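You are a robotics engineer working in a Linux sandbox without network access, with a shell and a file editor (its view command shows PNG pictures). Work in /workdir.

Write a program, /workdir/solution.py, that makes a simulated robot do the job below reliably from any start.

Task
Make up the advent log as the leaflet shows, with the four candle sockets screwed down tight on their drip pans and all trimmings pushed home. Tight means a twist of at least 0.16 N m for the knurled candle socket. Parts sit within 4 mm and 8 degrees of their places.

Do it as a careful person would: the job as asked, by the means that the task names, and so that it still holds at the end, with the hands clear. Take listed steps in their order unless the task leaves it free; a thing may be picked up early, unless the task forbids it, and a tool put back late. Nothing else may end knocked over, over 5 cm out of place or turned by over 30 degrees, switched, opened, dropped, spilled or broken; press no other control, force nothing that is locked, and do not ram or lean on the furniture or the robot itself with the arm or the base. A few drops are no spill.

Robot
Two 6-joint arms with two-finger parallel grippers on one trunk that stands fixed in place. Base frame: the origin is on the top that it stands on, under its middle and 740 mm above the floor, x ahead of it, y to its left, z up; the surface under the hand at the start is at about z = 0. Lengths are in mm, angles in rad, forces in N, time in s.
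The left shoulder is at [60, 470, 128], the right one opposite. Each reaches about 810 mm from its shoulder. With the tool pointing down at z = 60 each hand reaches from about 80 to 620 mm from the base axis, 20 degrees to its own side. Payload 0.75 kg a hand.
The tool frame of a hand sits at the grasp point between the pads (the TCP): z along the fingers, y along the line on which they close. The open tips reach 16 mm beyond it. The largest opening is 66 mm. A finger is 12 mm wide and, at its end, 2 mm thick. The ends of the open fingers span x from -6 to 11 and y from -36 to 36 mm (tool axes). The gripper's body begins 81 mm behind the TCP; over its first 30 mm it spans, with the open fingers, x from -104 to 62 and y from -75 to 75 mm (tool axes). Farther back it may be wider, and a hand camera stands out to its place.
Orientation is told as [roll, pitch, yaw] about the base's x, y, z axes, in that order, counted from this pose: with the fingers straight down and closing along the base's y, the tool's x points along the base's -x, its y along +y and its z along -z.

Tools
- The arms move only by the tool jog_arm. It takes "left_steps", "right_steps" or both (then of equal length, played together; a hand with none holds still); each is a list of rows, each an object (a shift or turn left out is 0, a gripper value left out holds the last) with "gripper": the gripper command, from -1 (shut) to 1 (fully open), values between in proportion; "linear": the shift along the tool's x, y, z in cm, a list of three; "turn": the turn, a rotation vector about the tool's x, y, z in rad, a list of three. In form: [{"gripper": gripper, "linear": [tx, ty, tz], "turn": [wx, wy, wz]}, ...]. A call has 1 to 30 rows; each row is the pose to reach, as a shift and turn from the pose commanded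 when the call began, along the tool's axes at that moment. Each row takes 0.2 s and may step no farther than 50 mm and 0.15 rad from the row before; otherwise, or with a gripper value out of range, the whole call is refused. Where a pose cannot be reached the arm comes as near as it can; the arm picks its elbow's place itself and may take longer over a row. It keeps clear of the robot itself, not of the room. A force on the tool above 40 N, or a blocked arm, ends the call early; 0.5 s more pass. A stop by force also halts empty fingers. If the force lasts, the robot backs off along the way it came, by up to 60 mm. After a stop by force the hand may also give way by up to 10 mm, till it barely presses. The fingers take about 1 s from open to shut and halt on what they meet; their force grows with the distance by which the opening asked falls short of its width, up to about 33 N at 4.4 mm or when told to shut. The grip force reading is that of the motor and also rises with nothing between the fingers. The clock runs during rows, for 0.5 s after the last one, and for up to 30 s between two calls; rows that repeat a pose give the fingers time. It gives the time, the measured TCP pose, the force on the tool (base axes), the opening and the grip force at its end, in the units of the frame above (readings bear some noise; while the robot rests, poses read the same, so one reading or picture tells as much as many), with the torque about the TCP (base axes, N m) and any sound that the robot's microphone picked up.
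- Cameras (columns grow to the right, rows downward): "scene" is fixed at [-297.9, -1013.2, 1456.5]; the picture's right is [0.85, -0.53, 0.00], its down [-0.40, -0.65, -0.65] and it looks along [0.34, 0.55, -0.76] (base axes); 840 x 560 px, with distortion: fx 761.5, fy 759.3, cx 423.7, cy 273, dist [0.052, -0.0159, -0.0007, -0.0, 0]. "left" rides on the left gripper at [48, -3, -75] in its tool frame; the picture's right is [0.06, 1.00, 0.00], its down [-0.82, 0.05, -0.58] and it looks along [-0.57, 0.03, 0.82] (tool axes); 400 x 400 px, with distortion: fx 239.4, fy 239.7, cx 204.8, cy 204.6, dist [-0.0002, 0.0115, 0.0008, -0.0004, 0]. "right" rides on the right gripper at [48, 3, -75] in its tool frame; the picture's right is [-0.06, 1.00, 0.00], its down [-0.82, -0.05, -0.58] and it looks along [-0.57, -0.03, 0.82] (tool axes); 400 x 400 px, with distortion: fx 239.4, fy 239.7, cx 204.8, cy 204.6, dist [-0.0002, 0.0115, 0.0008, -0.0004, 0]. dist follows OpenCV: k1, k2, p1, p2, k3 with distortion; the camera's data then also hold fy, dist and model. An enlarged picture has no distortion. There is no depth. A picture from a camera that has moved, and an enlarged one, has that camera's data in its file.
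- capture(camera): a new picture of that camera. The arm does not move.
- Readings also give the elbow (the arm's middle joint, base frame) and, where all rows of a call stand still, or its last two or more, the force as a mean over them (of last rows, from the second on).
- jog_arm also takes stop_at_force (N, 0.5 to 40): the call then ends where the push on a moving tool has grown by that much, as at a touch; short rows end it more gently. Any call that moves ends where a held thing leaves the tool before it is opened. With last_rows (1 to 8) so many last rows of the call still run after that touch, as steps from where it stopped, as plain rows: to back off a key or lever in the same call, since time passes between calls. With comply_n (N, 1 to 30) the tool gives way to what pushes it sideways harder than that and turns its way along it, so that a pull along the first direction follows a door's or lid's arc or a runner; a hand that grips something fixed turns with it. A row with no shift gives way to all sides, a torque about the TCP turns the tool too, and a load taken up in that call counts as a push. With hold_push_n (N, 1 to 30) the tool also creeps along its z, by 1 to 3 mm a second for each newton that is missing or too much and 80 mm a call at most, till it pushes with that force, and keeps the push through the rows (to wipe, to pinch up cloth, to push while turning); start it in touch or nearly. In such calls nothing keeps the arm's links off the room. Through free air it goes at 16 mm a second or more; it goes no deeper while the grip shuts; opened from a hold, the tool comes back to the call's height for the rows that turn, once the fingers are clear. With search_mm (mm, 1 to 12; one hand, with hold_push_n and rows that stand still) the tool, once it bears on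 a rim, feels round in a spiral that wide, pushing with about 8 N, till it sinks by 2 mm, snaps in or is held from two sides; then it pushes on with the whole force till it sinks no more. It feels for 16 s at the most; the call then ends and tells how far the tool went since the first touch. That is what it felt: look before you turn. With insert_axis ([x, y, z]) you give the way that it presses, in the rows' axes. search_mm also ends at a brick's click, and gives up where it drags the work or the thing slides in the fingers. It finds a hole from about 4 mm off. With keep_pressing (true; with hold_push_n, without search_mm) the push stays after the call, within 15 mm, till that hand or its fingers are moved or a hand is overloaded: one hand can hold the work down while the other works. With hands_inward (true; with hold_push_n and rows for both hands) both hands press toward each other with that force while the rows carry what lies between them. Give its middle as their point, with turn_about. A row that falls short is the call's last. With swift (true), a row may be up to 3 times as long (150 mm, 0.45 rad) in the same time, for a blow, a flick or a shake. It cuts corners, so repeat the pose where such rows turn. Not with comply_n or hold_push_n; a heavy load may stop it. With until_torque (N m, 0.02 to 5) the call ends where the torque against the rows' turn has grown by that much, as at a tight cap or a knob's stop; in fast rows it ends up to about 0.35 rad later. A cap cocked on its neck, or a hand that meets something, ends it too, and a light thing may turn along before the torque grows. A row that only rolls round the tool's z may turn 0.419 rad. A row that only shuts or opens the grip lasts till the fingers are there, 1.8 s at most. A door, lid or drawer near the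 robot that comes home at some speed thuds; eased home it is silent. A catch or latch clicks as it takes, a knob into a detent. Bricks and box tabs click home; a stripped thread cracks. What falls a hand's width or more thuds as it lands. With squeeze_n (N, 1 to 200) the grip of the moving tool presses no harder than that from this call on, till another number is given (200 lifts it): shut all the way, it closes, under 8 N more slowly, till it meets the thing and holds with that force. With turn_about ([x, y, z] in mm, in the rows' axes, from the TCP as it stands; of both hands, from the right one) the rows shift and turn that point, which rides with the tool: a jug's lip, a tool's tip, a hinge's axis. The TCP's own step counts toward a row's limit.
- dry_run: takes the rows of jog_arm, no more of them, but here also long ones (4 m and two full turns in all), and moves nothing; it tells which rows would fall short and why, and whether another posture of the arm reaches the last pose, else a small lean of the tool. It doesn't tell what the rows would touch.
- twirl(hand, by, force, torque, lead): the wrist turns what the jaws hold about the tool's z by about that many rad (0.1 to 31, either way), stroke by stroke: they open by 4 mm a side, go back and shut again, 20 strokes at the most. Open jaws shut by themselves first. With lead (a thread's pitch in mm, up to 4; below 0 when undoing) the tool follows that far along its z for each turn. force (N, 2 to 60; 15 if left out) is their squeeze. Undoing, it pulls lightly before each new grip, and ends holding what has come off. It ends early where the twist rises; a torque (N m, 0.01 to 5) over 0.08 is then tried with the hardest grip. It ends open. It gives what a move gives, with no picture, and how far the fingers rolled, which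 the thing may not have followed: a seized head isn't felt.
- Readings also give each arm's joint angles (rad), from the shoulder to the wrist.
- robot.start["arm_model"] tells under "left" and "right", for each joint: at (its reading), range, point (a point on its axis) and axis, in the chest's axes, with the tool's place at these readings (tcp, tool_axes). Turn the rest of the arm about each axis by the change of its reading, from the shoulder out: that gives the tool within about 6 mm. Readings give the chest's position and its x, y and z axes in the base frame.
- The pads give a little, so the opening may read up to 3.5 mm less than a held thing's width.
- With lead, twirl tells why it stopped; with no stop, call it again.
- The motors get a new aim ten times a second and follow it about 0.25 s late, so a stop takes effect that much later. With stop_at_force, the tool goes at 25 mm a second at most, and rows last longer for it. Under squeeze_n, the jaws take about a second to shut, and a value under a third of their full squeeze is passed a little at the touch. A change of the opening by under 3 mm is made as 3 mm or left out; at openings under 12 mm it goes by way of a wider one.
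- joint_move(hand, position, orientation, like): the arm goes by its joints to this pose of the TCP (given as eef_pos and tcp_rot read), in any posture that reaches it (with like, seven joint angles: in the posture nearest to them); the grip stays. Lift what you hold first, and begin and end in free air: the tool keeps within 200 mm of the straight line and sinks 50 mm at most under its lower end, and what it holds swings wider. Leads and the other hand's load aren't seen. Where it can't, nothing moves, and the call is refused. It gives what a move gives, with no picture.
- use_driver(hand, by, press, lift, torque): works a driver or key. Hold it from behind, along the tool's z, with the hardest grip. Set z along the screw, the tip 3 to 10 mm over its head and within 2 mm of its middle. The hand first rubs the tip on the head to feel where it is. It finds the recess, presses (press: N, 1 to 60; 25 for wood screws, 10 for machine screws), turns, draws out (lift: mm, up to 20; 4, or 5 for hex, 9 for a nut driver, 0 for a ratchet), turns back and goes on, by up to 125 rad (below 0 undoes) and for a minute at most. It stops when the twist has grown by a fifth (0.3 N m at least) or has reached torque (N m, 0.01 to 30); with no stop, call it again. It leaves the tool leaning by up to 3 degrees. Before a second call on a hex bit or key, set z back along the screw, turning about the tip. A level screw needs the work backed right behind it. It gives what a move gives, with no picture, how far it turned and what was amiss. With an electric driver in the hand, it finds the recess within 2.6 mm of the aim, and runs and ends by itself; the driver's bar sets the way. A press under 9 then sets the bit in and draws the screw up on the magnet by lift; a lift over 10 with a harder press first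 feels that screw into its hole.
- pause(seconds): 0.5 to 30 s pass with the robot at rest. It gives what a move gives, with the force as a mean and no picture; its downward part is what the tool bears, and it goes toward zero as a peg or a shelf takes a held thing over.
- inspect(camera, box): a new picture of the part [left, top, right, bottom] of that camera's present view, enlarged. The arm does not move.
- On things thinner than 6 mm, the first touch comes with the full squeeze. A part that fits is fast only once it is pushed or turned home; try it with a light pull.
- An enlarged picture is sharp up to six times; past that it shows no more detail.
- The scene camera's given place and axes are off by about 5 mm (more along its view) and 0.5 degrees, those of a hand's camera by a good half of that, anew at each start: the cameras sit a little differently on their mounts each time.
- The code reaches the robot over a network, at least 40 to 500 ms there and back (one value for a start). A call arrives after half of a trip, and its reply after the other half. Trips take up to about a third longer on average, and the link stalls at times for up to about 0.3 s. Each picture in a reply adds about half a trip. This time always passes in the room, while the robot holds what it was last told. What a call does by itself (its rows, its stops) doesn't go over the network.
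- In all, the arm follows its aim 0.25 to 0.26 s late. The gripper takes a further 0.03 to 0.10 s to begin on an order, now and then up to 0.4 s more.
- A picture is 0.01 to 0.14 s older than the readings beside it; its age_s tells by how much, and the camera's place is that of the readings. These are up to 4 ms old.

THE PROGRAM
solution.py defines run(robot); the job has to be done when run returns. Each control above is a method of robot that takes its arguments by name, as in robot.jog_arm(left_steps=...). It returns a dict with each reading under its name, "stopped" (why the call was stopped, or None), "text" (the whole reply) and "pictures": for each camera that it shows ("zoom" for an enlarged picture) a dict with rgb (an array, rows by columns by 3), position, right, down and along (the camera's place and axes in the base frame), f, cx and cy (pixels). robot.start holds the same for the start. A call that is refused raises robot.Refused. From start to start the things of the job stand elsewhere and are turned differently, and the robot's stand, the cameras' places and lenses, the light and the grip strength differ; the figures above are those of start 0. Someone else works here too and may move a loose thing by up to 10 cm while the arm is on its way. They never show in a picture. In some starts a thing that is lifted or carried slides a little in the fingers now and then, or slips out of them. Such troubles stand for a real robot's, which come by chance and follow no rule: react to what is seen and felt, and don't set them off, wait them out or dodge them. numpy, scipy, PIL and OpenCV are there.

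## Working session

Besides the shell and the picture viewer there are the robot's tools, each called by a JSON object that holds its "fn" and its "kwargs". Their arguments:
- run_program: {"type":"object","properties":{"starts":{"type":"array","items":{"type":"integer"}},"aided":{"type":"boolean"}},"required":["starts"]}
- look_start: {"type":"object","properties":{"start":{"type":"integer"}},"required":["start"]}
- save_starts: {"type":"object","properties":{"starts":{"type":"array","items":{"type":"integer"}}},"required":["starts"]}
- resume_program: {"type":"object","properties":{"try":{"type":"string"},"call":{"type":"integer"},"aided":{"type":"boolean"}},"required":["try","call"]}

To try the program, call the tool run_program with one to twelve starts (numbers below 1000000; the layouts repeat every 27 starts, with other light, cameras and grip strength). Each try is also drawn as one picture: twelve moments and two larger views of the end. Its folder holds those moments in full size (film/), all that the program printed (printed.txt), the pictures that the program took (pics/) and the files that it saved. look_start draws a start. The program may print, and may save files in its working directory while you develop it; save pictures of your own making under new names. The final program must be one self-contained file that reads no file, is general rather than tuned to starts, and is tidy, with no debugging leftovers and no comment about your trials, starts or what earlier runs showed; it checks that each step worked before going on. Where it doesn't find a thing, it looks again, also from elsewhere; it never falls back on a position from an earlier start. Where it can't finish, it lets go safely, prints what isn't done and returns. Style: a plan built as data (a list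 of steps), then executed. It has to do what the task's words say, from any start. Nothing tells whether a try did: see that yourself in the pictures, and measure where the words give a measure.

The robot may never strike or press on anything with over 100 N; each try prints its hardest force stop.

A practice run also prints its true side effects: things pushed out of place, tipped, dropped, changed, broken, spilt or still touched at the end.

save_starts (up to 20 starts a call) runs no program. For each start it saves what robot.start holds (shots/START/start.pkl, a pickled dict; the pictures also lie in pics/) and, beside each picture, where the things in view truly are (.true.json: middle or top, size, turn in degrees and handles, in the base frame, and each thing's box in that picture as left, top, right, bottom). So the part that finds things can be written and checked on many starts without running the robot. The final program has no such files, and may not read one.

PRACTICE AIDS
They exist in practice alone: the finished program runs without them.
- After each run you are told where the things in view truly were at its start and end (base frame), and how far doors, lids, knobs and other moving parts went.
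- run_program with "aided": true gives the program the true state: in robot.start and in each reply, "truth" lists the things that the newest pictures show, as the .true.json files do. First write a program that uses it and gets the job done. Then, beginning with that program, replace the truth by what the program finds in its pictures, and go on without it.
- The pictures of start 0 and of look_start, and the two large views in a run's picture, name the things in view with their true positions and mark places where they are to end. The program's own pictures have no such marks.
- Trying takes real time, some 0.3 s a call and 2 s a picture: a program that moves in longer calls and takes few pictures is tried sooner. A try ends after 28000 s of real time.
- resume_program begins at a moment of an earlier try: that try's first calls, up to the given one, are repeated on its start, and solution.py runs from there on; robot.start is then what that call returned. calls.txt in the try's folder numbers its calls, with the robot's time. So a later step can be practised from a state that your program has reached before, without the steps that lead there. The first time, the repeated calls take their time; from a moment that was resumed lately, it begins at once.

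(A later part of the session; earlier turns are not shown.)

```bash
cd /workdir && wc -l src/*.py && cat src/j_work.py
```

```text
  180 src/a_geometry.py
  110 src/b_solids.py
  255 src/c_arm.py
  113 src/d_calib.py
   92 src/e1_parts.py
  182 src/e2_fit.py
  119 src/e3_survey.py
  129 src/f_motion.py
  112 src/g_world.py
  159 src/h_grasp.py
  242 src/i_eyes.py
  285 src/j_work.py
   29 src/k_plan.py
 2007 total


# ------------------------------------------------------------------ working

HOVER = 9.0
ROUNDS, TRIES, STROKES = 1, 6, 9
PUSH = 25
TWIST = 0.3
ASIDE = np.r_[np.zeros((3, 3)), 1.2 * dome([0], 5)[[0, 2, 4, 1, 3]]]
WIGGLE = dome([0], 8)
PADS = frame(position=(FINGER_MIDDLE, 0, 7))


class Worker(Looker):
    """Picks the parts and puts them in their places."""

    def fit_all(self, jobs):
        """Do jobs whose order is free, and come back to those that fail; gives those that are left."""
        for _ in range(ROUNDS):
            jobs = [job for job in jobs if not self.fit_part(*job)]
        return jobs

    def fit_part(self, kind, x, y):
        """Bring a part of this kind to its place on the log, in as many hops as it takes; tells whether it is there."""
        say('JOB', kind.name, x, y) #dev
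        part, shunned, fastened = None, [], False
        for _ in range(TRIES):
            try:
                if part not in self.world.parts:
                    part, shunned, fastened = self.choose(kind, self.world.home(kind, x, y)), [], False
                if not self.sight(part):
                    self.world.parts.remove(part)
                    self.search(kind, part.middle)
                    continue
                goal = self.world.home(kind, x, y)
                say(' home?', part.foot + Z * part.bias - goal.point, 'tilt %.1f' % np.degrees(part.tilt)) if fastened else 0 #dev
                if fastened and goal.holds(part, 6.0):
                    part.home = goal
                    return True
                hop, fastened = plan_hop(self.arms, self.world, part, goal, shunned), False
                if hop is None:
                    say(' NO HOP') #dev
                    return False
                say(' hop', hop.arm.name, 'pitch %.0f w %.0f cost %.1f' % (np.degrees(grasps_of(kind).pitches[hop.grasp]), grasps_of(kind).widths[hop.grasp], hop.cost), hop.site.point, hop.site.tilt, 'final' * hop.site.final) #dev
                shunned.append((hop.arm, hop.grasp))
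                self.make_hop(part, hop, goal.holds(part, goal.entry - 3))
                shunned, fastened = [], hop.site.final
            except Trouble as why:
                say(' TROUBLE', why) #dev
                self.recover()
        return False

    def make_hop(self, part, hop, seated):
        """Take a part to a site and, if that is its last one, fasten it. What is seated already is not lifted."""
        arm, site = hop.arm, hop.site
        self.grasp(part, hop)
        if not (seated and site.final):
            self.lift(arm)
            self.place(arm, site, hop.place)
        try:
            self.robot.tag = 'place ' + part.kind.name #dev
            if site.final and part.kind is SOCKET:
                self.screw(arm)
            elif site.final and part.kind is not PAN:
                self.push_home(arm, site)
        finally:
            self.let_go(arm, hop.place.opening)
            part.pose = shifted(hop.place.pose, site.point)
        self.park(arm.partner)

    def choose(self, kind, goal):
        def loose():
            return [part for part in self.world.parts if part.kind is kind and not part.home]

        if not loose():
            self.search(kind)
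        if not loose():
            raise Trouble(f"no {kind.name} to be seen")
        return min(loose(), key=lambda part: norm(part.middle - goal.point))

    def grasp(self, part, hop):
        """Look at a part from just before it, and close the fingers on it."""
        arm, kind, grasps = hop.arm, part.kind, grasps_of(part.kind)
        self.robot.tag = 'pick ' + kind.name #dev
        planned = Part(kind, shifted(hop.pick.pose, Z * part.bias))
        tool, back = planned.pose @ grasps.tools[hop.grasp], frame(position=-Z * BACK_OFF)
        self.park(arm.partner)
        arm.fingers(hop.pick.opening)
        self.come_to(arm, tool @ back, hop.pick.q)
        view = arm.look(planned.middle, 60)
        scene = view, in_the_way(view, planned.middle, self.world.solids(part))
        seen = fit(planned, [scene], (7, 5, 3, 2, 1.5), (5, 5, 1.5, 1e-3, 1e-3, 0.05), 1.5, 0.2)
        shift = seen.middle - planned.middle
        say('  pre', shift, 'q %.2f' % seen.quality, 'bias %.1f' % part.bias); self.robot.note([view], seen) #dev
        if seen.quality < 0.6 * LEAST_QUALITY[kind]:
            raise Trouble(f"the {kind.name} is not where it was")
        tool = seen.pose @ grasps.tools[hop.grasp]
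        arm.glide(tool @ frame(position=-Z * 22))
        arm.glide(tool, step=4.0, free=False, stop_at_force=18)
        miss = arm.pose[:3, 3] - tool[:3, 3]
        arm.relax()
        width, gap = grasps.widths[hop.grasp], arm.fingers(0)
        arm.width = width
        say('  grip miss', miss, 'gap', gap, 'of', width, 'F', arm.force) #dev
        if not max(width - 6, 1.5) < gap < width + 4:
            raise Trouble(f"the fingers missed the {kind.name}")
        arm.held, arm.grip = part, inverse(arm.pose) @ seen.pose
        arm.grip[1, 3] = inverse(grasps.tools[hop.grasp])[1, 3]

    def lift(self, arm):
        start = arm.pose
        arm.glide(shifted(start, Z * 26), step=4.0, free=False)
        say('  lifted', arm.pose[:3, 3] - start[:3, 3], 'gap', arm.gap, 'F', arm.force) #dev
        arm.glide(shifted(start, Z * 65), free=False)
        self.feel(arm)

    def feel(self, arm):
        """Make sure by the opening that the part is still in the fingers."""
        if arm.gap < 0.3 * arm.width:
            name, arm.held = arm.held.kind.name, None
            raise Trouble(f"the {name} has slipped out of the fingers")

    def observe(self, arm, site):
        """Have the other hand look how the held part stands to the site; gives by how much that is news (mm)."""
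        part, world = arm.held, self.world
        self.robot.tag = 'observe ' + part.kind.name #dev
        arm.relax()
        marks = [part.middle] if part.kind is PAN else [site.mouth + Z * 3, site.mouth + Z * 14]
        elevations = (42, 33, 52, 25) if part.kind is PAN else (27, 20, 35, 44, 52)
        views = list(self.look_twice(arm.partner, site.mouth + Z * 20, elevations, 85, marks, [part], 210))
        pans = [other for other in world.parts if other.kind is PAN and norm(other.foot - site.point) < 25]
        if part.kind is CANDLE and pans:
            marks = [pan_in(view, pans[0], self.obstacles(arm.partner, pans[0])) for view in views]
        else:
            marks = [holes_in(view, world.holes(part), self.obstacles(arm.partner)) for view in views]
        change = self.register(views, marks, site.mouth)
        if site.mouth[2] > LOG_HEIGHT / 2:
            site.point = apply(change, site.point)
        part.pose = arm.pose @ arm.grip
        scenes = []
        for view in views:
            view.pose = arm.pose @ inverse(view.partner) @ view.pose
            scenes.append((view, in_the_way(view, part.middle, self.obstacles(arm.partner, part))))
        self.feel(arm)
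        seen = self.fit_held(arm, scenes, (0,) if part.kind is CANDLE and part.foot[2] < site.mouth[2] else (0, -7, 7))
        say('  observe', brief(seen), 'foot change', seen.foot - part.foot, 'axis change %.1f' % np.degrees(angle_between(seen.axis, part.axis)), 'at', seen.foot - site.mouth); self.robot.note(views, seen) #dev
        news = norm(seen.foot - part.foot) + 40 * angle_between(seen.axis, part.axis)
        arm.grip, part.pose = inverse(arm.pose) @ seen.pose, seen.pose
        return news

    def fit_held(self, arm, scenes, slides):
        """Fit the held part, which may have swivelled or slid between the pads."""
        kind, axes, tries = arm.held.kind, arm.pose[:3, :3], []
        for angle, slide in itertools.product(rad([0, -12, 12, -26, 26, -42, 42]), slides):
            grip = PADS @ frame(turn(Y * angle)) @ inverse(PADS) @ arm.grip @ frame(position=Z * slide)
            part = fit(Part(kind, arm.pose @ grip), scenes, (6, 4, 3, 2), (5, 2, 5, 0.07, 0.15, 0.07), 2.0, 0.5, axes)
            tries.append((part.score - 4 * abs(angle) - 0.15 * abs(slide), part))
        best = max(tries, key=lambda entry: entry[0])[1]
        return fit(best, scenes, (2, 1.5, 1.2, 1.2), (3, 2, 3, 0.04, 0.06, 0.04), 1.0, 0.3, axes)

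    def place(self, arm, site, stance):
        def tool(height, aside=0.0):
            """The tool's pose with the part's foot so high over the mouth."""
            return shifted(stance.pose, site.mouth + Z * height + aside) @ inverse(arm.grip)

        self.come_to(arm, tool(HOVER + 5), stance.q)
        self.feel(arm)
        if site.tilt:
            arm.glide(tool(-3), step=2.0, free=False)
        else:
            self.enter(arm, site, tool)

    def enter(self, arm, site, tool):
        """Line the held part up over the site and lower it until it is seen to have gone in."""
        part = arm.held
        for aside in ASIDE:
            for _ in range(3):
                if self.observe(arm, site) < 8:
                    break
                self.check_room(arm, tool(HOVER))
                arm.glide(tool(HOVER + 10), tool(HOVER))
            self.robot.tag = 'place ' + part.kind.name #dev
            self.check_room(arm, tool(-site.entry))
            for _ in range(5):
                arm.glide(tool(HOVER + 4, aside), tool(3.0, aside), step=3.0)
                say('  over', part.foot - site.mouth - aside) #dev
                if norm((part.foot - site.mouth - aside)[:2]) < (0.8 if site.entry else 3):
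                    break
            if not site.entry:
                arm.glide(tool(-3, aside), step=1.5, free=False)
                return
            spiral = [tool(-3 - i / 6, aside + WIGGLE[i % 8] * min(2.5, 1 + i / 4)) for i in range(16)]
            arm.glide(tool(-3, aside), *spiral, tool(-6, aside), step=1.2, free=False)
            say('  probe', aside, part.foot - site.mouth, 'F', arm.force, 'gap', arm.gap) #dev
            if part.kind is not SOCKET and (part.foot - site.mouth)[2] < -3.5:
                arm.glide(tool(-10, (part.foot - site.mouth) * (1, 1, 0)), step=1.5, free=False)
                say('  deeper', part.foot - site.mouth, 'F', arm.force, 'gap', arm.gap) #dev
            self.feel(arm)
            self.observe(arm, site)
            x, y, z = part.foot - site.mouth
            if math.hypot(x, y) < (6 if part.kind in TRIMMINGS else 3) and z < {PAN: -7, SOCKET: -3}.get(part.kind, -5):
                return
            arm.glide(shifted(arm.pose, Z * (HOVER + 3 - z)), step=3.0, free=False)
        raise Trouble(f"the {part.kind.name} finds no way in")

    def check_room(self, arm, tool):
        q = arm.chain.solve(tool, arm.true_angles())
        if not (arm.chain.within_limits(q, 0.03) and room_for(arm, q, self.world.solids(arm.held))[0] > -4):
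            raise Trouble(f"the {arm.held.kind.name} sits too askew in the fingers")

    def push_home(self, arm, site):
        """Push the held part down, harder and harder, until it sinks no more."""
        part, force = arm.held, 8
        upright = turn_onto(part.axis, Z) @ part.pose[:3, :3]
        for _ in range(10):
            start = part.foot.copy()
            arm.press(frame(upright, (*site.point[:2], start[2] - 3)) @ inverse(arm.grip), start, force)
            sunk = (start - part.foot)[2]
            say('  press', force, part.foot - site.point, 'F', arm.force, 'gap', arm.gap, 'click' * ('click' in arm.reply['text'])) #dev
            if (sunk < 1 and arm.force[2] > PUSH - 3) or norm(arm.force) > 30 or (part.foot - site.point)[2] < -3:
                return
            force += np.clip(PUSH - arm.force[2], -3, 7) * (sunk < 3)

    def screw(self, arm):
        """Run a socket down its thread, stroke by stroke, until it takes the twist."""
        def st(*a): say('  screw', *a, 'q6 %.3f' % arm.q[5], 'T %.3f' % arm.twist, 'lag %.2f' % np.degrees(arm.aim[5] - arm.q[5]), arm.pose[:3, 3] - p0, 'gap', arm.gap, [t['centre'] for t in self.robot.truth if norm(t['centre'] - p0) < 45], 'CRACK' * ('crack' in arm.reply['text'])) #dev
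        p0 = arm.pose[:3, 3] #dev
        arm.relax()
        self.park(arm.partner)
        low, high = arm.chain.low[5] + 0.3, arm.chain.high[5] - 0.8
        st('from') #dev
        for _ in range(STROKES):
            free = arm.roll_to(high, 0.12, until_torque=0.1)
            st('stroke', free) #dev
            if not free:
                for _ in range(25):
                    arm.roll_to(arm.aim[5] + 0.02)
                    st('step') #dev
                    if arm.twist > (TWIST if arm.side < 0 else 0.7):
                        arm.relax(); st('relaxed') #dev
                        return
            arm.fingers(arm.width + 10)
            arm.roll_to(low)
            arm.fingers(0)
        raise Trouble("the socket does not get tight")

    def let_go(self, arm, opening):
        arm.relax()
        arm.held = None
        arm.fingers(opening)
        back = -arm.pose[:3, 2] * BACK_OFF
        arm.withdraw(back, (back + Z * BACK_OFF) / 2, Z * BACK_OFF, back / 2, Z * BACK_OFF / 2)

    def put_down(self, arm):
        """Lay what an arm holds on a free spot of the table, as low as the grip lets it."""
        part, solids = arm.held, self.obstacles(arm)
        arm.withdraw(Z * 40, Z * 20)
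        leans = frame(turn(np.outer(rad([0, -20, 20, -35, 35, -50, 50]), Y)) @ DOWN)
        tools = (SPINS[::2, None] @ leans).reshape(-1, 4, 4)
        balls = np.r_[hand_balls(arm.gap + 14), load_of(arm)]
        lowest = (apply(tools, balls[:, :3])[..., 2] - balls[:, 3]).min(1)
        middles = apply(tools @ arm.grip, part.kind.middle)
        spots = np.array([[x, y, 0] for x in (180, 220) for y in range(-160, 201, 40)], float)
        shifts = spots[:, None] - middles * (1, 1, 0) + np.outer(1 - lowest, Z)
        tools = shifted(tools, shifts).reshape(-1, 4, 4)
        index, q = solve_all(arm, tools, 0.2)
        cost = apply(tools[index] @ arm.grip, part.kind.middle)[:, 2] / 10 + awkwardness(q)
        best = first_clear(arm, q, cost, [solid for solid in solids if solid is not TABLE], 25, load=load_of(arm))
        if best is not None:
            self.come_to(arm, shifted(tools[index[best]], Z * 15), q[best])
            arm.glide(shifted(tools[index[best]], -Z * 2), step=3.0, free=False)
        self.let_go(arm, min(OPEN, arm.gap + 14))

    def recover(self):
        """After a mishap: empty the hands gently and take them out of the way."""
        for arm in sorted(self.arms, key=lambda arm: arm.pose[2, 3] < 200 and arm.gap < OPEN - 3):
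            try:
                if arm.held:
                    self.put_down(arm)
                elif arm.pose[2, 3] < 200 and arm.gap < OPEN - 3:
                    self.let_go(arm, min(OPEN, max(arm.gap, arm.width) + 14))
                self.park(arm)
            except Trouble as why:
                say(' RECOVER', why) #dev
                continue
```

```bash
cd /workdir && cat src/k_plan.py && cat build.py && cat y5.py && cat ed.py
```

```text
# --------------------------------------------------------------------- plan

BACK_ROW = [(TREE, 50, 100), (STAR, 50, 0), (TREE, 50, -100)]
FRONT_ROW = [(BAUBLE, -50, 178), (CONE, -50, 100), (FLOWER, -50, 0), (CONE, -50, -100), (BAUBLE, -50, -178)]

# The leaflet's steps, each with its jobs: a kind of part and its place on the log.
PLAN = [
    ("lay the drip pans over the studs", [(PAN, x, y) for x, y, _ in STUDS]),
    ("screw the sockets down tight", [(SOCKET, x, y) for x, y, _ in STUDS]),
    ("push the trimmings home", BACK_ROW + FRONT_ROW),
    ("stand the candles in the sockets", [(CANDLE, x, y) for x, y, _ in STUDS]),
]


def run(robot):
    worker, steps = Worker(robot), list(PLAN)
    try:
        worker.calibrate()
        worker.survey()
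        while steps:
            left = worker.fit_all(steps[0][1])
            if left:
                raise Trouble("not in place: " + ", ".join(f"{kind.name} at ({x:.0f}, {y:.0f})" for kind, x, y in left))
            steps.pop(0)
    except Trouble as why:
        print(f"Stopped; {why}. Not done: {'; '.join(title for title, _ in steps)}.")
    worker.recover()
import glob,sys
parts=sorted(glob.glob('/workdir/src/*.py'))
lib=''.join(open(p).read() for p in parts)
tools=open('/workdir/devtools.py').read()
open('/workdir/lib.py','w').write(lib+'\n\n'+tools.replace('def run(','def dev_run('))
if len(sys.argv)>1:
    open('/workdir/solution.py','w').write(lib.replace('def run(','def real_run(')+'\n\n'+tools+'\n\n'+open(sys.argv[1]).read())
else:
    import re
    lib=re.sub(r'; self\.robot\.note\(.*?\) #dev',' #dev',lib)
    open('/workdir/solution.py','w').write(''.join(l for l in lib.splitlines(True) if not l.rstrip().endswith('#dev')))
def dev(robot):
    w=Worker(robot);w.calibrate();w.survey()
    for job in [(PAN,6.7,50),(SOCKET,6.7,50),(PAN,6.7,-50),(SOCKET,6.7,-50),(CANDLE,6.7,-50)]:
        if not w.fit_part(*job): say('FAILED');break
def sub(f,a,b):
    f='/workdir/src/'+f;s=open(f).read();assert s.count(a)==1,(f,a,s.count(a));open(f,'w').write(s.replace(a,b))
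def swap(f,a,b,new):
    "replace from marker a up to (not including) marker b"
    f='/workdir/src/'+f;s=open(f).read();assert s.count(a)==1,(f,a,s.count(a));i=s.index(a);j=s.index(b,i+1) if b else len(s);open(f,'w').write(s[:i]+new+s[j:])
```

```bash
cd /workdir && cat src/c_arm.py
```

```text
# --------------------------------------------------------------------- arms

OPEN = 66.0
STRETCHED = 0.7
FULL_SQUEEZE = 200
USUAL_ANGLES = np.array([0, 0.2, 1.4, 0, 1.4, 0])
STIFFNESS = np.array([140.0, 220, 300, 70, 40, 10])


class Arm:
    """A soft arm. Poses are true ones: joint errors and friction are taken out here.

    `q` holds the joint readings and `aim` the angles last commanded.
    """

    def __init__(self, robot, name):
        self.robot, self.name, self.side = robot, name, SIDES[name]
        self.told, self.chain = Chain(name, robot.start), Chain(name, robot.start)
        self.zero, self.flex, self.gain = np.zeros((3, 6))
        self.partner = self.held = self.grip = None
        self.width = 0.0
        self.read(robot.start)
        self.aim = self.q.copy()
        self.learnt = np.zeros((2, 6))
        picture = robot.start["pictures"][name]
        self.lens = picture["f"], picture["cx"], picture["cy"], picture["rgb"].shape[0]
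        self.told_mount = frame(turn(Z * -0.06 * self.side) @ turn(Y * -0.6126) @ turn(Z * np.pi / 2),
                                (47.7, -2.8 * self.side, -75.0))
        self.mount = self.told_mount.copy()
        self.grey = np.array([0.1, 0.1])

    def read(self, reply):
        joints = self.chain.from_reading(reply[self.name + "_joint angles"])
        facing = Rotation.from_euler("xyz", reply[self.name + "_tcp_rot"]).as_matrix() @ DOWN
        self.q = self.agreed(joints, frame(facing, reply[self.name + "_eef_pos"]), 0.5)
        self.gap = reply[self.name + "_finger_gap"]
        self.force = np.array(reply[self.name + "_wrist_force"])
        self.torque = np.array(reply[self.name + "_ft_torque"])
        self.reply = reply
        if self.held:
            self.held.pose = self.pose @ self.grip

    def call(self, control, **arguments):
        try:
            reply = getattr(self.robot, control)(**arguments)
        except self.robot.Refused as why:
            raise Trouble(f"the {self.name} arm refused {control}: {why}") from None
        self.read(reply)
        if self.partner:
            self.partner.read(reply)

    def agreed(self, q, tool, weight):
        """Joint readings, bettered by a reading of the tool's pose."""
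        change = self.told.solve(tool, q) - q
        return q + weight * change if np.all(np.abs(change) < rad(1.0)) else q

    def true_angles(self, q=None):
        q = self.q if q is None else q
        return q + self.error(q)

    def read_angles(self, true):
        return true - self.error(true - self.zero)

    def error(self, q):
        return self.zero + self.gain * (q - USUAL_ANGLES) + self.flex * self.told.load(q)

    @property
    def pose(self):
        return self.chain.tool(self.true_angles())

    @property
    def camera(self):
        return self.pose @ self.mount

    def lead(self, q, heading):
        """How far the aim must lie from q for joints that slide that way (-1 to 1)."""
        load = self.chain.load(q)[..., 1, None]
        shoulder = np.eye(6)[1]
        rising = rad([0.19, 0.35, 0.10, 0.20, 0.20, 0.22] - 0.09 * load * shoulder) + self.learnt[0]
        falling = rad([-0.19, -0.70, -0.86, -0.15, -0.35, -0.22] - 0.285 * load * shoulder) + self.learnt[1]
        return (rising + falling) / 2 + heading * (rising - falling) / 2

    def learn(self, heading):
        """Take each joint's friction from where a free move has just left it."""
        surprise = np.clip(self.aim - self.q - self.lead(self.q, heading), -rad(0.3), rad(0.3))
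        self.learnt += 0.45 * surprise * np.array([heading > 0, heading < 0])
        self.learnt = np.clip(self.learnt, -rad(0.6), rad(0.6))

    def swing(self, true):
        """Go by the joints to these true angles, through free air.

        Where that is refused, or an arm at full stretch reads its own friction as a force, go on row by row.
        """
        goal = self.read_angles(true)
        aim = goal + self.lead(goal, np.clip((goal - self.q) / rad(0.5), -1, 1))
        tool = self.told.tool(aim)
        try:
            self.call("joint_move", hand=self.name, position=tool[:3, 3].tolist(),
                      orientation=Rotation.from_matrix(tool[:3, :3] @ DOWN).as_euler("xyz").tolist(),
                      like=self.chain.to_reading(aim).tolist())
        except Trouble:
            pass
        else:
            self.aim = aim
            if not (self.q[2] < STRETCHED and "force" in (self.reply["stopped"] or "")):
                return self.check()
            self.resync()
        self.command(list(np.linspace(self.aim, aim, 3 + int(14 * np.abs(aim - self.aim).max()))[1:]))

    def check(self):
        """Make sure that the last move went as it was told."""
        stopped = self.reply["stopped"]
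        if stopped and "left the tool" in stopped:
            self.held = None
        if stopped or np.abs(self.q - self.aim).max() > rad(12):
            self.resync()
            raise Trouble(f"the {self.name} arm {stopped or 'did not follow'}")

    def resync(self):
        """Reckon the aim anew after a call that has changed it by itself."""
        self.aim = self.q + self.lead(self.q, 0)

    def command(self, aims, **options):
        """Run through these commanded joint angles, one a row, or more rows where the step is long."""
        while aims:
            tools = [self.told.tool(self.aim)]
            while aims and len(tools) <= 30:
                step = inverse(tools[-1]) @ self.told.tool(aims[0])
                share = 1 / max(1.0, norm(step[:3, 3]) / 35, norm(turn_vector(step[:3, :3])) / 0.12)
                self.aim = aims.pop(0) if share == 1 else self.aim + share * (aims[0] - self.aim)
                tools.append(self.told.tool(self.aim))
            self.jog([{"linear": (step[:3, 3] / 10).tolist(), "turn": turn_vector(step[:3, :3]).tolist()}
                      for step in inverse(tools[0]) @ np.array(tools[1:])], **options)
            self.check()

    def jog(self, rows, **options):
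        self.call("jog_arm", **{self.name + "_steps": rows}, **options)

    def path(self, *targets, step=12.0):
        """Joint readings along the straight ways from pose to pose, or None if the arm cannot follow them."""
        poses = [self.pose]
        for target in targets:
            length = norm(target[:3, 3] - poses[-1][:3, 3])
            swivel = norm(turn_vector(target[:3, :3] @ poses[-1][:3, :3].T))
            count = max(1, math.ceil(length / step), math.ceil(swivel / 0.07))
            poses += list(between(poses[-1], target, np.arange(1, count + 1) / count))
        path = [self.true_angles()]
        for pose in poses[1:]:
            path.append(self.chain.solve(pose, path[-1]))
        path = self.read_angles(np.array(path))
        if self.chain.within_limits(path[1:], 0.0).all() and np.abs(np.diff(path, axis=0)).max() < 0.6:
            return path
        return None

    def glide(self, *targets, step=12.0, free=True, **options):
        """Go straight from pose to pose in rows of `step` mm, with the friction made up for."""
        path = self.path(*targets, step=step)
        if path is None:
            raise Trouble(f"the {self.name} arm cannot reach there")
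        aims, aim, at, heading = [], self.aim, path[0], np.zeros(6)
        for goal in path[1:]:
            moving = np.abs(goal - at) > rad(0.06)
            heading = np.where(moving, np.sign(goal - at), heading)
            aim = np.where(moving, goal + self.lead(goal, heading), aim)
            at = np.where(moving, goal, at)
            aims.append(aim)
        self.command(aims + aims[-1:], **options)
        if free:
            self.learn(heading)

    def withdraw(self, *shifts):
        """Move off by the first of these shifts that the arm can make."""
        for shift in shifts:
            if self.path(shifted(self.pose, shift), step=6.0) is not None:
                return self.glide(shifted(self.pose, shift), step=6.0, free=False)

    def roll_to(self, angle, step=0.4, **options):
        """Turn the wrist alone; tells whether it got there without a stop on torque."""
        while abs(angle - self.aim[5]) > 1e-6:
            by = np.clip(angle - self.aim[5], -29 * step, 29 * step)
            self.aim = self.aim + by * np.eye(6)[5]
            self.jog([{"turn": [0, 0, float(t)]} for t in np.linspace(0, by, 2 + int(abs(by) / step))[1:]], **options)
            if self.reply["stopped"] and options:
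                say('  roll stop', extra(self.reply), 'aim-q', np.degrees(self.aim - self.q), 'lead', np.degrees(self.lead(self.q, 0))) #dev
                self.resync()
                return False
            self.check()
        return True

    @property
    def twist(self):
        """The torque against a turn of the wrist (N m)."""
        return -self.torque @ self.told.tool(self.q)[:3, 2]

    def relax(self):
        """Aim where the joints are in balance, so that they neither creep nor press."""
        self.command([self.q + self.lead(self.q, 0)])

    def press(self, pose, point, force):
        """Aim at a pose, and lean on it with a force straight down through a point."""
        true = self.chain.solve(pose, self.true_angles())
        _, places, axes = self.chain.forward(true)
        q = self.read_angles(true)
        aim = q + self.lead(q, 0) - np.cross(axes, point - places)[:, 2] * force / 1000 / STIFFNESS
        self.command([(self.aim + aim) / 2] + [aim] * 3)

    def fingers(self, gap, squeeze=FULL_SQUEEZE):
        """Set the opening (mm); gives the opening that is reached."""
        self.jog([{"gripper": float(np.clip(2 * gap / OPEN - 1, -1, 1))}], squeeze_n=squeeze)
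        return self.gap

    def look(self, point=None, radius=0.0):
        """A picture of the whole view, or enlarged about a ball of this radius."""
        f, cx, cy, size = self.lens
        box = [0, 0, size, size]
        if point is not None:
            x, y, depth = apply(inverse(self.camera), point)
            half = int(np.clip(f * radius / max(depth, 1) * (1 + (x * x + y * y) / depth ** 2) ** 0.5, 45, size / 2))
            u, v = (int(np.clip(c + f * t / max(depth, 1), half, size - half)) for c, t in ((cx, x), (cy, y)))
            box = [u - half, v - half, u + half, v + half]
        picture = self.robot.inspect(camera=self.name, box=box)["pictures"]["zoom"]
        return View(picture, self)


def given_camera(picture):
    u, _, vt = np.linalg.svd(np.stack([picture["right"], picture["down"], picture["along"]], 1))
    return frame(u @ vt, picture["position"])


class View:
    """A picture from a hand camera, with the joint readings at which it was taken."""

    def __init__(self, picture, arm):
        self.rgb = np.asarray(picture["rgb"])
        self.f, self.centre = picture["f"], np.array([picture["cx"], picture["cy"]]) - 0.5
        self.arm, self.gap, self.maps = arm, arm.gap, None
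        self.q = arm.agreed(arm.q, given_camera(picture) @ inverse(arm.told_mount), 1.0)
        self.place()

    def place(self):
        self.tool = self.arm.chain.tool(self.arm.true_angles(self.q))
        self.pose = self.tool @ self.arm.mount

    def project(self, points):
        local = (np.asarray(points, float) - self.pose[:3, 3]) @ self.pose[:3, :3]
        return self.centre + self.f * local[..., :2] / np.maximum(local[..., 2:], 1.0)

    def rays(self, pixels):
        plane = (np.asarray(pixels, float) - self.centre) / self.f
        return unit(np.concatenate([plane, np.ones_like(plane[..., :1])], -1)) @ self.pose[:3, :3].T

    def on_level(self, pixels, height):
        rays, eye = self.rays(pixels), self.pose[:3, 3]
        return eye + rays * (height - eye[2]) / np.minimum(rays[..., 2:], -1e-3)
```

```bash
cd /workdir && cat src/i_eyes.py src/g_world.py
```

```text
# ------------------------------------------------------- looking and moving

STOCK = {PAN: 4, SOCKET: 4, CANDLE: 4, TREE: 2, STAR: 1, CONE: 2, BAUBLE: 2, FLOWER: 1}
LEAST_QUALITY = {PAN: 0.25, SOCKET: 0.25, CANDLE: 0.22, TREE: 0.17, STAR: 0.25, CONE: 0.13, BAUBLE: 0.25, FLOWER: 0.17}

# For the left arm, with y counted from the log's middle: eye, point on the log, the picture's top, its rise.
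CALIBRATION_VIEWS = (
    ((375, 90, 390), (375, 0), (0, -1), 0.0), ((330, 170, 330), (375, 60), (0.5, -1), 0.0),
    ((300, 100, 340), (375, 40), (1, 0), 0.35), ((260, 40, 300), (375, 30), (-1, 0), 0.35),
    ((400, 230, 300), (375, 40), (0, 1), 0.0), ((370, 150, 260), (375, 100), (-1, -0.6), 0.3),
    ((200, 130, 220), (375, 80), (-1, 0.4), 0.3), ((420, 300, 240), (375, 100), (-0.3, 1), 0.1),
    ((230, 120, 190), (375, 100), (1, 0), 0.3))
SURVEY_POINTS = ((170, 50), (140, 250), (220, 430), (450, 460), (630, 420), (660, 230), (570, 270), (460, 290),
                 (470, 70), (310, 190), (300, 370))


def misses_in(view, points, pixels):
    """How far pixels lie from where the points should show, in mm across the line of sight."""
    depths = apply(inverse(view.pose), points.reshape(-1, 3))[:, 2].reshape(points.shape[:-1] + (1,))
    return (pixels - view.project(points)) * depths / view.f


def holes_in(view, holes, solids):
    """Which of the holes a picture shows, and at which pixels."""
    eye = view.pose[:3, 3]
    dots = dark_dots(view, norm(view.on_level(np.full(2, len(view.rgb) / 2), LOG_HEIGHT) - eye))
    if len(dots):
        dots = dots[~hidden(view.on_level(dots, LOG_HEIGHT + 2), eye, solids)]
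    misses = misses_in(view, holes[:, None], dots)
    hole, dot = np.nonzero(norm(misses) < 25)
    if len(hole):
        misses = misses[hole, dot]
        agreeing = norm(misses[:, None] - misses) < 4
        good = agreeing[np.argmax(agreeing.sum(1) - norm(misses) / 15)]
        hole, dot = hole[good], dot[good]
    return holes[hole], dots[dot]


def pan_in(view, pan, solids):
    """The middle of a pan, and the pixel at which a picture shows it."""
    scenes, axes = [(view, in_the_way(view, pan.middle, solids))], view.pose[:3, :3]
    tries = [fit(Part(PAN, shifted(pan.pose, axes @ shift)), scenes, (7, 5, 3, 2, 1.5, 1.2),
                 (8, 8, 1, 1e-3, 1e-3, 1e-3), 1.5, 0.05, axes) for shift in np.r_[[np.zeros(3)], 7 * dome([0], 4)]]
    seen = max(tries, key=lambda part: part.score)
    say('   pan q %.2f' % seen.quality, seen.foot - pan.foot); REC[0].note([view], seen) #dev
    count = int(seen.quality > 0.22)
    return pan.middle[None][:count], view.project(seen.middle[None])[:count]


class Looker:
    """Moves the arms through free air, and keeps the world up to date with what their cameras see."""

    def __init__(self, robot):
        self.robot = robot #dev
        self.arms = left, right = [Arm(robot, name) for name in SIDES]
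        left.partner, right.partner = right, left
        self.calibration = Calibration(self.arms)
        self.world = World(self.calibration.log)
        self.survey_views = []

    def obstacles(self, arm, *without):
        return self.world.solids(arm.held, *without) + arm_solids(arm.partner)

    def move(self, arm, q):
        for point in route(arm, q, self.obstacles(arm), load_of(arm)):
            if effort(point, arm.true_angles()) > 0.05:
                arm.swing(point)

    def park(self, arm):
        self.move(arm, arm.chain.solve(frame(DOWN, (250, 470 * arm.side, 300))))

    def come_to(self, arm, tool, like):
        """Go to a pose among the things by way of a roomy one above it."""
        q = [like]
        for height in range(0, 101, 10):
            above = arm.chain.solve(shifted(tool, Z * height), q[-1])
            if not arm.chain.within_limits(above, 0.04) or (height and np.abs(above - q[-1]).max() > 0.3):
                break
            q.append(above)
        if len(q) < 2:
            raise Trouble(f"the {arm.name} arm cannot reach there")
        q = np.array(q[min(2, len(q) - 1):])
        self.move(arm, q[np.argmax(room_for(arm, q, self.obstacles(arm), load=load_of(arm), limit=24.0))])
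        arm.glide(tool)

    def nearest_arm(self, point):
        return min(self.arms, key=lambda arm: norm(arm.chain.shoulder - point))

    def clear_views(self, arm, target, elevations, distance, marks=None, without=()):
        """The best clear posture for each place from which the camera sees the target: angles, lines, costs."""
        q, eyes = viewpoints(arm, target, dome(elevations), distance * np.array([0.85, 1.0, 1.25, 1.55]),
                             self.obstacles(arm, *without), marks)
        cost = (1.5 * np.abs(np.log(norm(eyes - target) / distance)) + 0.12 * effort(q, arm.true_angles())
                + 1.5 * ramp(q[:, 2], 0.85, 0.4) ** 2)
        order = np.argsort(cost)[:900]
        order = order[room_for(arm, q[order], self.obstacles(arm), limit=23.0) >= 22]
        cost[order] += 0.02 * (60 - room_for(arm, q[order], arm_solids(arm.partner), limit=60.0))
        order = order[np.argsort(cost[order])]
        if not len(order):
            raise Trouble(f"the {arm.name} arm finds no place to look from")
        lines = unit(eyes[order] - target)
        first = np.unique(lines.round(2) + 0.0, axis=0, return_index=True)[1]
        return q[order[first]], lines[first], cost[order[first]]

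    def look_down(self, arm, target, wish=Z):
        q, lines, cost = self.clear_views(arm, target, (88, 75, 62, 50, 38), 320)
        self.move(arm, q[np.argmin(cost + 3 * angle_between(lines, wish))])
        return arm.look()

    def look_twice(self, arm, target, elevations, radius, marks=None, without=(), distance=190):
        """Two enlarged pictures of a place from well apart; the first elevation is the best."""
        q, lines, cost = self.clear_views(arm, target, elevations, distance, marks, without)
        cost = cost + 1.2 * np.abs(np.arcsin(lines[:, 2]) - rad(elevations[0]))
        apart = norm(np.cross(lines[:, None], lines))
        pairs = 1.02 * cost[:, None] + cost + 1 / (apart + 0.02) + 0.1 * effort(q[:, None], q)
        for i in np.unravel_index(np.argmin(pairs), pairs.shape):
            self.move(arm, q[i])
            view = arm.look(target, radius)
            view.partner = arm.partner.pose
            yield view

    def register(self, views, marks, near):
        """Follow the log by the marks that pictures show, then shift each picture to agree with it at `near`.

        `marks` holds points of the log and their pixels for each picture. Gives the log's change of pose.
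        """
        def change_of(values):
            return flat(*(near[:2] + values[:2]), values[2]) @ flat(*-near[:2], 0)

        def misses(values):
            return [misses_in(view, apply(change_of(values), points), pixels) for view, (points, pixels) in zip(views, marks)]

        values = least_squares(lambda values: np.r_[np.concatenate(misses(values)).ravel(), values / (10, 10, 0.01)],
                               np.zeros(3), loss="soft_l1").x
        if norm(values * (1, 1, 150)) < 2:
            values = np.zeros(3)
        say('   reg', values[:2], '%.2f' % np.degrees(values[2]), [m.round(1).tolist() for m in misses(values)]) #dev
        for view, (points, _), miss in zip(views, marks, misses(values)):
            if len(points):
                view.pose = shifted(view.pose, -view.pose[:3, :2] @ np.average(miss, 0, 1 / (900 + norm(points - near) ** 2)))
        self.world.move_log(change_of(values))
        return change_of(values)

    def calibrate(self):
        """Learn each arm's errors, and where the log lies, from pictures of the log's holes."""
        for arm in self.arms:
            self.park(arm)
        for arm in self.arms:
            self.robot.tag = 'cal' #dev
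            mirror, views, used = np.array([1, arm.side, 1]), [], 0
            for eye, point, top, rise in CALIBRATION_VIEWS:
                middle = Y * self.calibration.log[1, 3]
                camera = camera_pose(eye * mirror + middle, (*point, LOG_HEIGHT) * mirror + middle, (*top, 0) * mirror, rise)
                q = arm.chain.solve(shifted(camera, np.outer((0, 25, 50), Y * arm.side)) @ inverse(arm.mount))
                q = q[arm.chain.within_limits(q, 0.03)]
                if len(q):
                    self.move(arm, q[0])
                    views.append(arm.look())
                    used += self.calibration.add(views[-1]) > 0
                    self.world.log = self.calibration.log
            self.park(arm)
            say(arm.name, 'cal', used, np.degrees(arm.zero), arm.mount[:3, 3] - arm.told_mount[:3, 3]) #dev
            if used < 5:
                raise Trouble(f"the {arm.name} camera did not find the log")
            arm.grey = grey_of(views)
            self.survey_views += views

    def scan(self, lean=0.0):
        """Pictures of the whole table, from above or leaning so much toward the robot."""
        views = []
        for arm in self.arms:
            for x, y in SURVEY_POINTS:
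                try:
                    views.append(self.look_down(arm, np.array([x, arm.side * y + self.world.log[1, 3], 10]), Z - lean * X))
                except Trouble:
                    continue
            self.park(arm)
        return views

    def survey(self):
        """Find the boards, the leaflet and all the parts."""
        self.robot.tag = 'survey' #dev
        views = self.scan()
        for view in views:
            self.calibration.add(view)
        views += self.survey_views
        for view in views:
            view.place()
            materials(view, view.pose[2, 3])
        for arm in self.arms:
            arm.grey = grey_of([view for view in views if view.arm is arm])
        world, y = self.world, self.calibration.log[1, 3]
        world.log = self.calibration.log
        world.fixtures = {kind: find_fixture(kind, x, y + side, views)
                          for kind, x, side in ((LEFT_BOARD, 364, 345), (RIGHT_BOARD, 364, -323), (LEAFLET, 528, 0))}
        say('log', world.log[:3, 3], np.degrees(world.log[1, 0]), [(f.foot, round(f.quality, 2)) for f in world.fixtures.values()]) #dev
        self.take_stock(views, (400, y), (350, 540))

    def take_stock(self, views, centre, reach):
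        """Add to the world whichever missing parts these pictures show."""
        world = self.world
        wanted = {kind: count - sum(part.kind is kind for part in world.parts) for kind, count in STOCK.items()}
        for part in find_parts(wanted, views, world.fixed(), world.parts, centre, reach):
            world.parts.append(part)
            world.settle(part)
            say(' found', brief(part)) #dev

    def search(self, kind, near=None):
        """Look for a missing part: about where it was last seen, then all over the table."""
        self.robot.tag = 'search' #dev
        before = sum(part.kind is kind for part in self.world.parts)
        if near is not None:
            arm = self.nearest_arm(near)
            self.park(arm.partner)
            views = [self.look_down(arm, near * (1, 1, 0) + 70 * side, Z + 0.35 * side) for side in dome([0], 4)]
            self.take_stock(views, near[:2], (180, 180))
        for lean in (0.0, 0.6):
            if sum(part.kind is kind for part in self.world.parts) == before:
                for arm in self.arms:
                    self.park(arm)
                self.take_stock(self.scan(lean), (400, self.world.log[1, 3]), (350, 540))

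    def sight(self, part, arm=None):
        """Look closely at a part and note how it lies; tells whether it is there."""
        self.robot.tag = 'sight ' + part.kind.name #dev
        if arm is None:
            arm = self.nearest_arm(part.middle)
            self.park(arm.partner)
        elevations = (48, 35, 62, 75, 88) if part.middle[2] > 40 else (60, 35, 48, 75, 88)
        views = list(self.look_twice(arm, part.middle, elevations, 75, without=[part]))
        solids = self.world.solids(part)
        scenes = [(view, in_the_way(view, part.middle, solids + arm_solids(arm.partner))) for view in views]
        seen = max(refine(part, scenes, (8, 6, 4, 3, 2, 1.5)), recognise(part.kind, part.middle, scenes, solids),
                   key=lambda part: credit(part, solids))
        say(' sight', brief(part), '->', brief(seen)); self.robot.note(views, seen) #dev
        if seen.quality < LEAST_QUALITY[part.kind]:
            return False
        part.pose, part.quality = seen.pose, seen.quality
        self.world.settle(part)
        return True


# ------------------------------------------------------------ the work table

STUDS = np.array([[6.7, y, 0] for y in (-150, -50, 50, 150)], float)
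STUD_HEIGHT = 12.0
BOARD_PEGS = np.array([[x, y, 18] for x in (-102, -34, 34, 102) for y in (-62, 0)], float)
TRIMMINGS = (TREE, STAR, CONE, BAUBLE, FLOWER)
LOG = block((-76, -201, -LOG_HEIGHT), (76, 201, 0))
POST = Solid(rings([(0, 3), (STUD_HEIGHT, 3)], 6))
HOME = {PAN: (0.0, STUD_HEIGHT), SOCKET: (2.0, STUD_HEIGHT - 2.0), CANDLE: (17.0, 20.0),
        **{kind: (-18.0, 18.0) for kind in TRIMMINGS}}


@dataclass(eq=False)
class Site:
    """A place for a part: `point` is where its foot ends, `entry` how far above that it meets the mouth."""
    point: np.ndarray
    entry: float = 0.0
    tilt: float = 0.0
    final: bool = False
    yaw: float = 0.0
    cost: float = 0.0

    @property
    def mouth(self):
        return self.point + Z * self.entry

    def holds(self, part, slack):
        """Whether a part stands straight in this place, at most so many mm too high."""
        x, y, z = part.foot + Z * part.bias - self.point
        return math.hypot(x, y) < 7 and z < slack and part.tilt < 0.12


class World:
    """What is known of the things on the table."""

    def __init__(self, log):
        self.log, self.parts = log, []
        self.fixtures = {}

    def fixed(self):
        y = self.log[1, 3]
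        solids = FIXTURES + [LOG.at(self.log), block((205, y - 750, 0), (525, y - 424, 32)),
                             block((235, y - 720, 0), (490, y - 445, 80)), block((285, y + 460, 0), (490, y + 700, 55))]
        if not self.fixtures:
            return solids + [block((180, y + 220, 0), (540, y + 460, 110)), block((180, y - 440, 0), (540, y - 200, 105)),
                             Solid([(x, y + side, z) for side in (-250, 250)
                                    for x, z in ((490, 0), (745, 0), (610, 275), (745, 275))])]
        return solids + [part.solids[0] for part in self.fixtures.values()]

    def solids(self, *without):
        posts = [*apply(self.log, STUDS)]
        if self.fixtures:
            posts += [*apply(self.fixtures[LEFT_BOARD].pose, BOARD_PEGS)]
        return (self.fixed() + [POST.at(frame(position=point)) for point in posts]
                + [solid for part in self.parts if part not in without for solid in part.solids])

    def holes(self, *without):
        """The mouths of the log's empty holes."""
        feet = np.array([part.foot for part in self.parts if part not in without] + [np.zeros(3)])
        holes = apply(self.log, LOG_HOLES)
        return holes[norm(holes[:, None] - Z * 15 - feet).min(1) > 12]

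    def move_log(self, change):
        """The log has been shifted, and with it all that stands on it."""
        for part in self.parts:
            if LOG.at(self.log).distance(part.foot) < 25 and part.middle[2] > LOG_HEIGHT:
                part.pose = change @ part.pose
        self.log = change @ self.log

    def home(self, kind, x, y):
        height, entry = HOME[kind]
        return Site(apply(self.log, (x, y, height)), entry, final=True,
                    yaw=math.atan2(self.log[1, 1], self.log[0, 1]))

    def stands(self, part, goal):
        """Free places where a part can be put down to be taken anew."""
        kind, y = part.kind, self.log[1, 3]
        table = [np.array([x, y + dy, 0.0]) for x in (160, 200, 240) for dy in range(-160, 161, 40)]
        ledge = [apply(self.log, (-54, dy, 0)) for dy in (-125, -75, -25, 25, 75, 125)]
        sites = []
        if kind in TRIMMINGS:
            sites += [Site(mouth - Z * 11, 11.0) for mouth in self.holes(part)]
        elif kind is PAN:
            sites += [Site(point) for point in table]
        else:
            sites += [Site(point, cost=0.8 * (kind is CANDLE)) for point in ledge + table]
        if kind is CANDLE:
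            sites += [Site(other.foot + Z * 19, 16.0) for other in self.parts if other.kind is SOCKET and other.home]
        if kind is not PAN and part.tilt > 0.3:
            sites += [Site(point, tilt=rad(kind.rests[kind is not SOCKET]), cost=0.3) for point in table]
        bodies = [solid for other in self.parts if other is not part for solid in other.solids]
        free = []
        for site in sites:
            reach = max(kind.middle[2], 30) + 15 if site.tilt else norm(kind.corners[:, :2]).max() + 5
            column = site.mouth + np.outer([12, 30, 50], Z) + Z * 6 * (site.entry > 0)
            here = norm((part.foot - site.point)[:2]) < 8 or (site.tilt and norm((part.middle - site.point)[:2]) < 30)
            if not here and clearance(column[None], reach, bodies)[0] > -6 * (kind is CANDLE and site.entry > 0):
                free.append(site)
        return free

    def settle(self, part):
        """Set a lying part right on what bears it, and note how much higher it was seen."""
        part.bias = 0.0
        if part.tilt > 0.3 or part.kind in (PAN, SOCKET):
            corners = apply(part.pose, part.kind.corners)
            heights = np.arange(-8, 8.1, 0.5)
            gaps = clearance(corners + heights[:, None, None] * Z, 0.0, self.fixed())
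            if gaps.min() < 0 < gaps.max():
                part.bias = -heights[np.argmax(gaps > 0)]
                part.pose = shifted(part.pose, -Z * part.bias)
```

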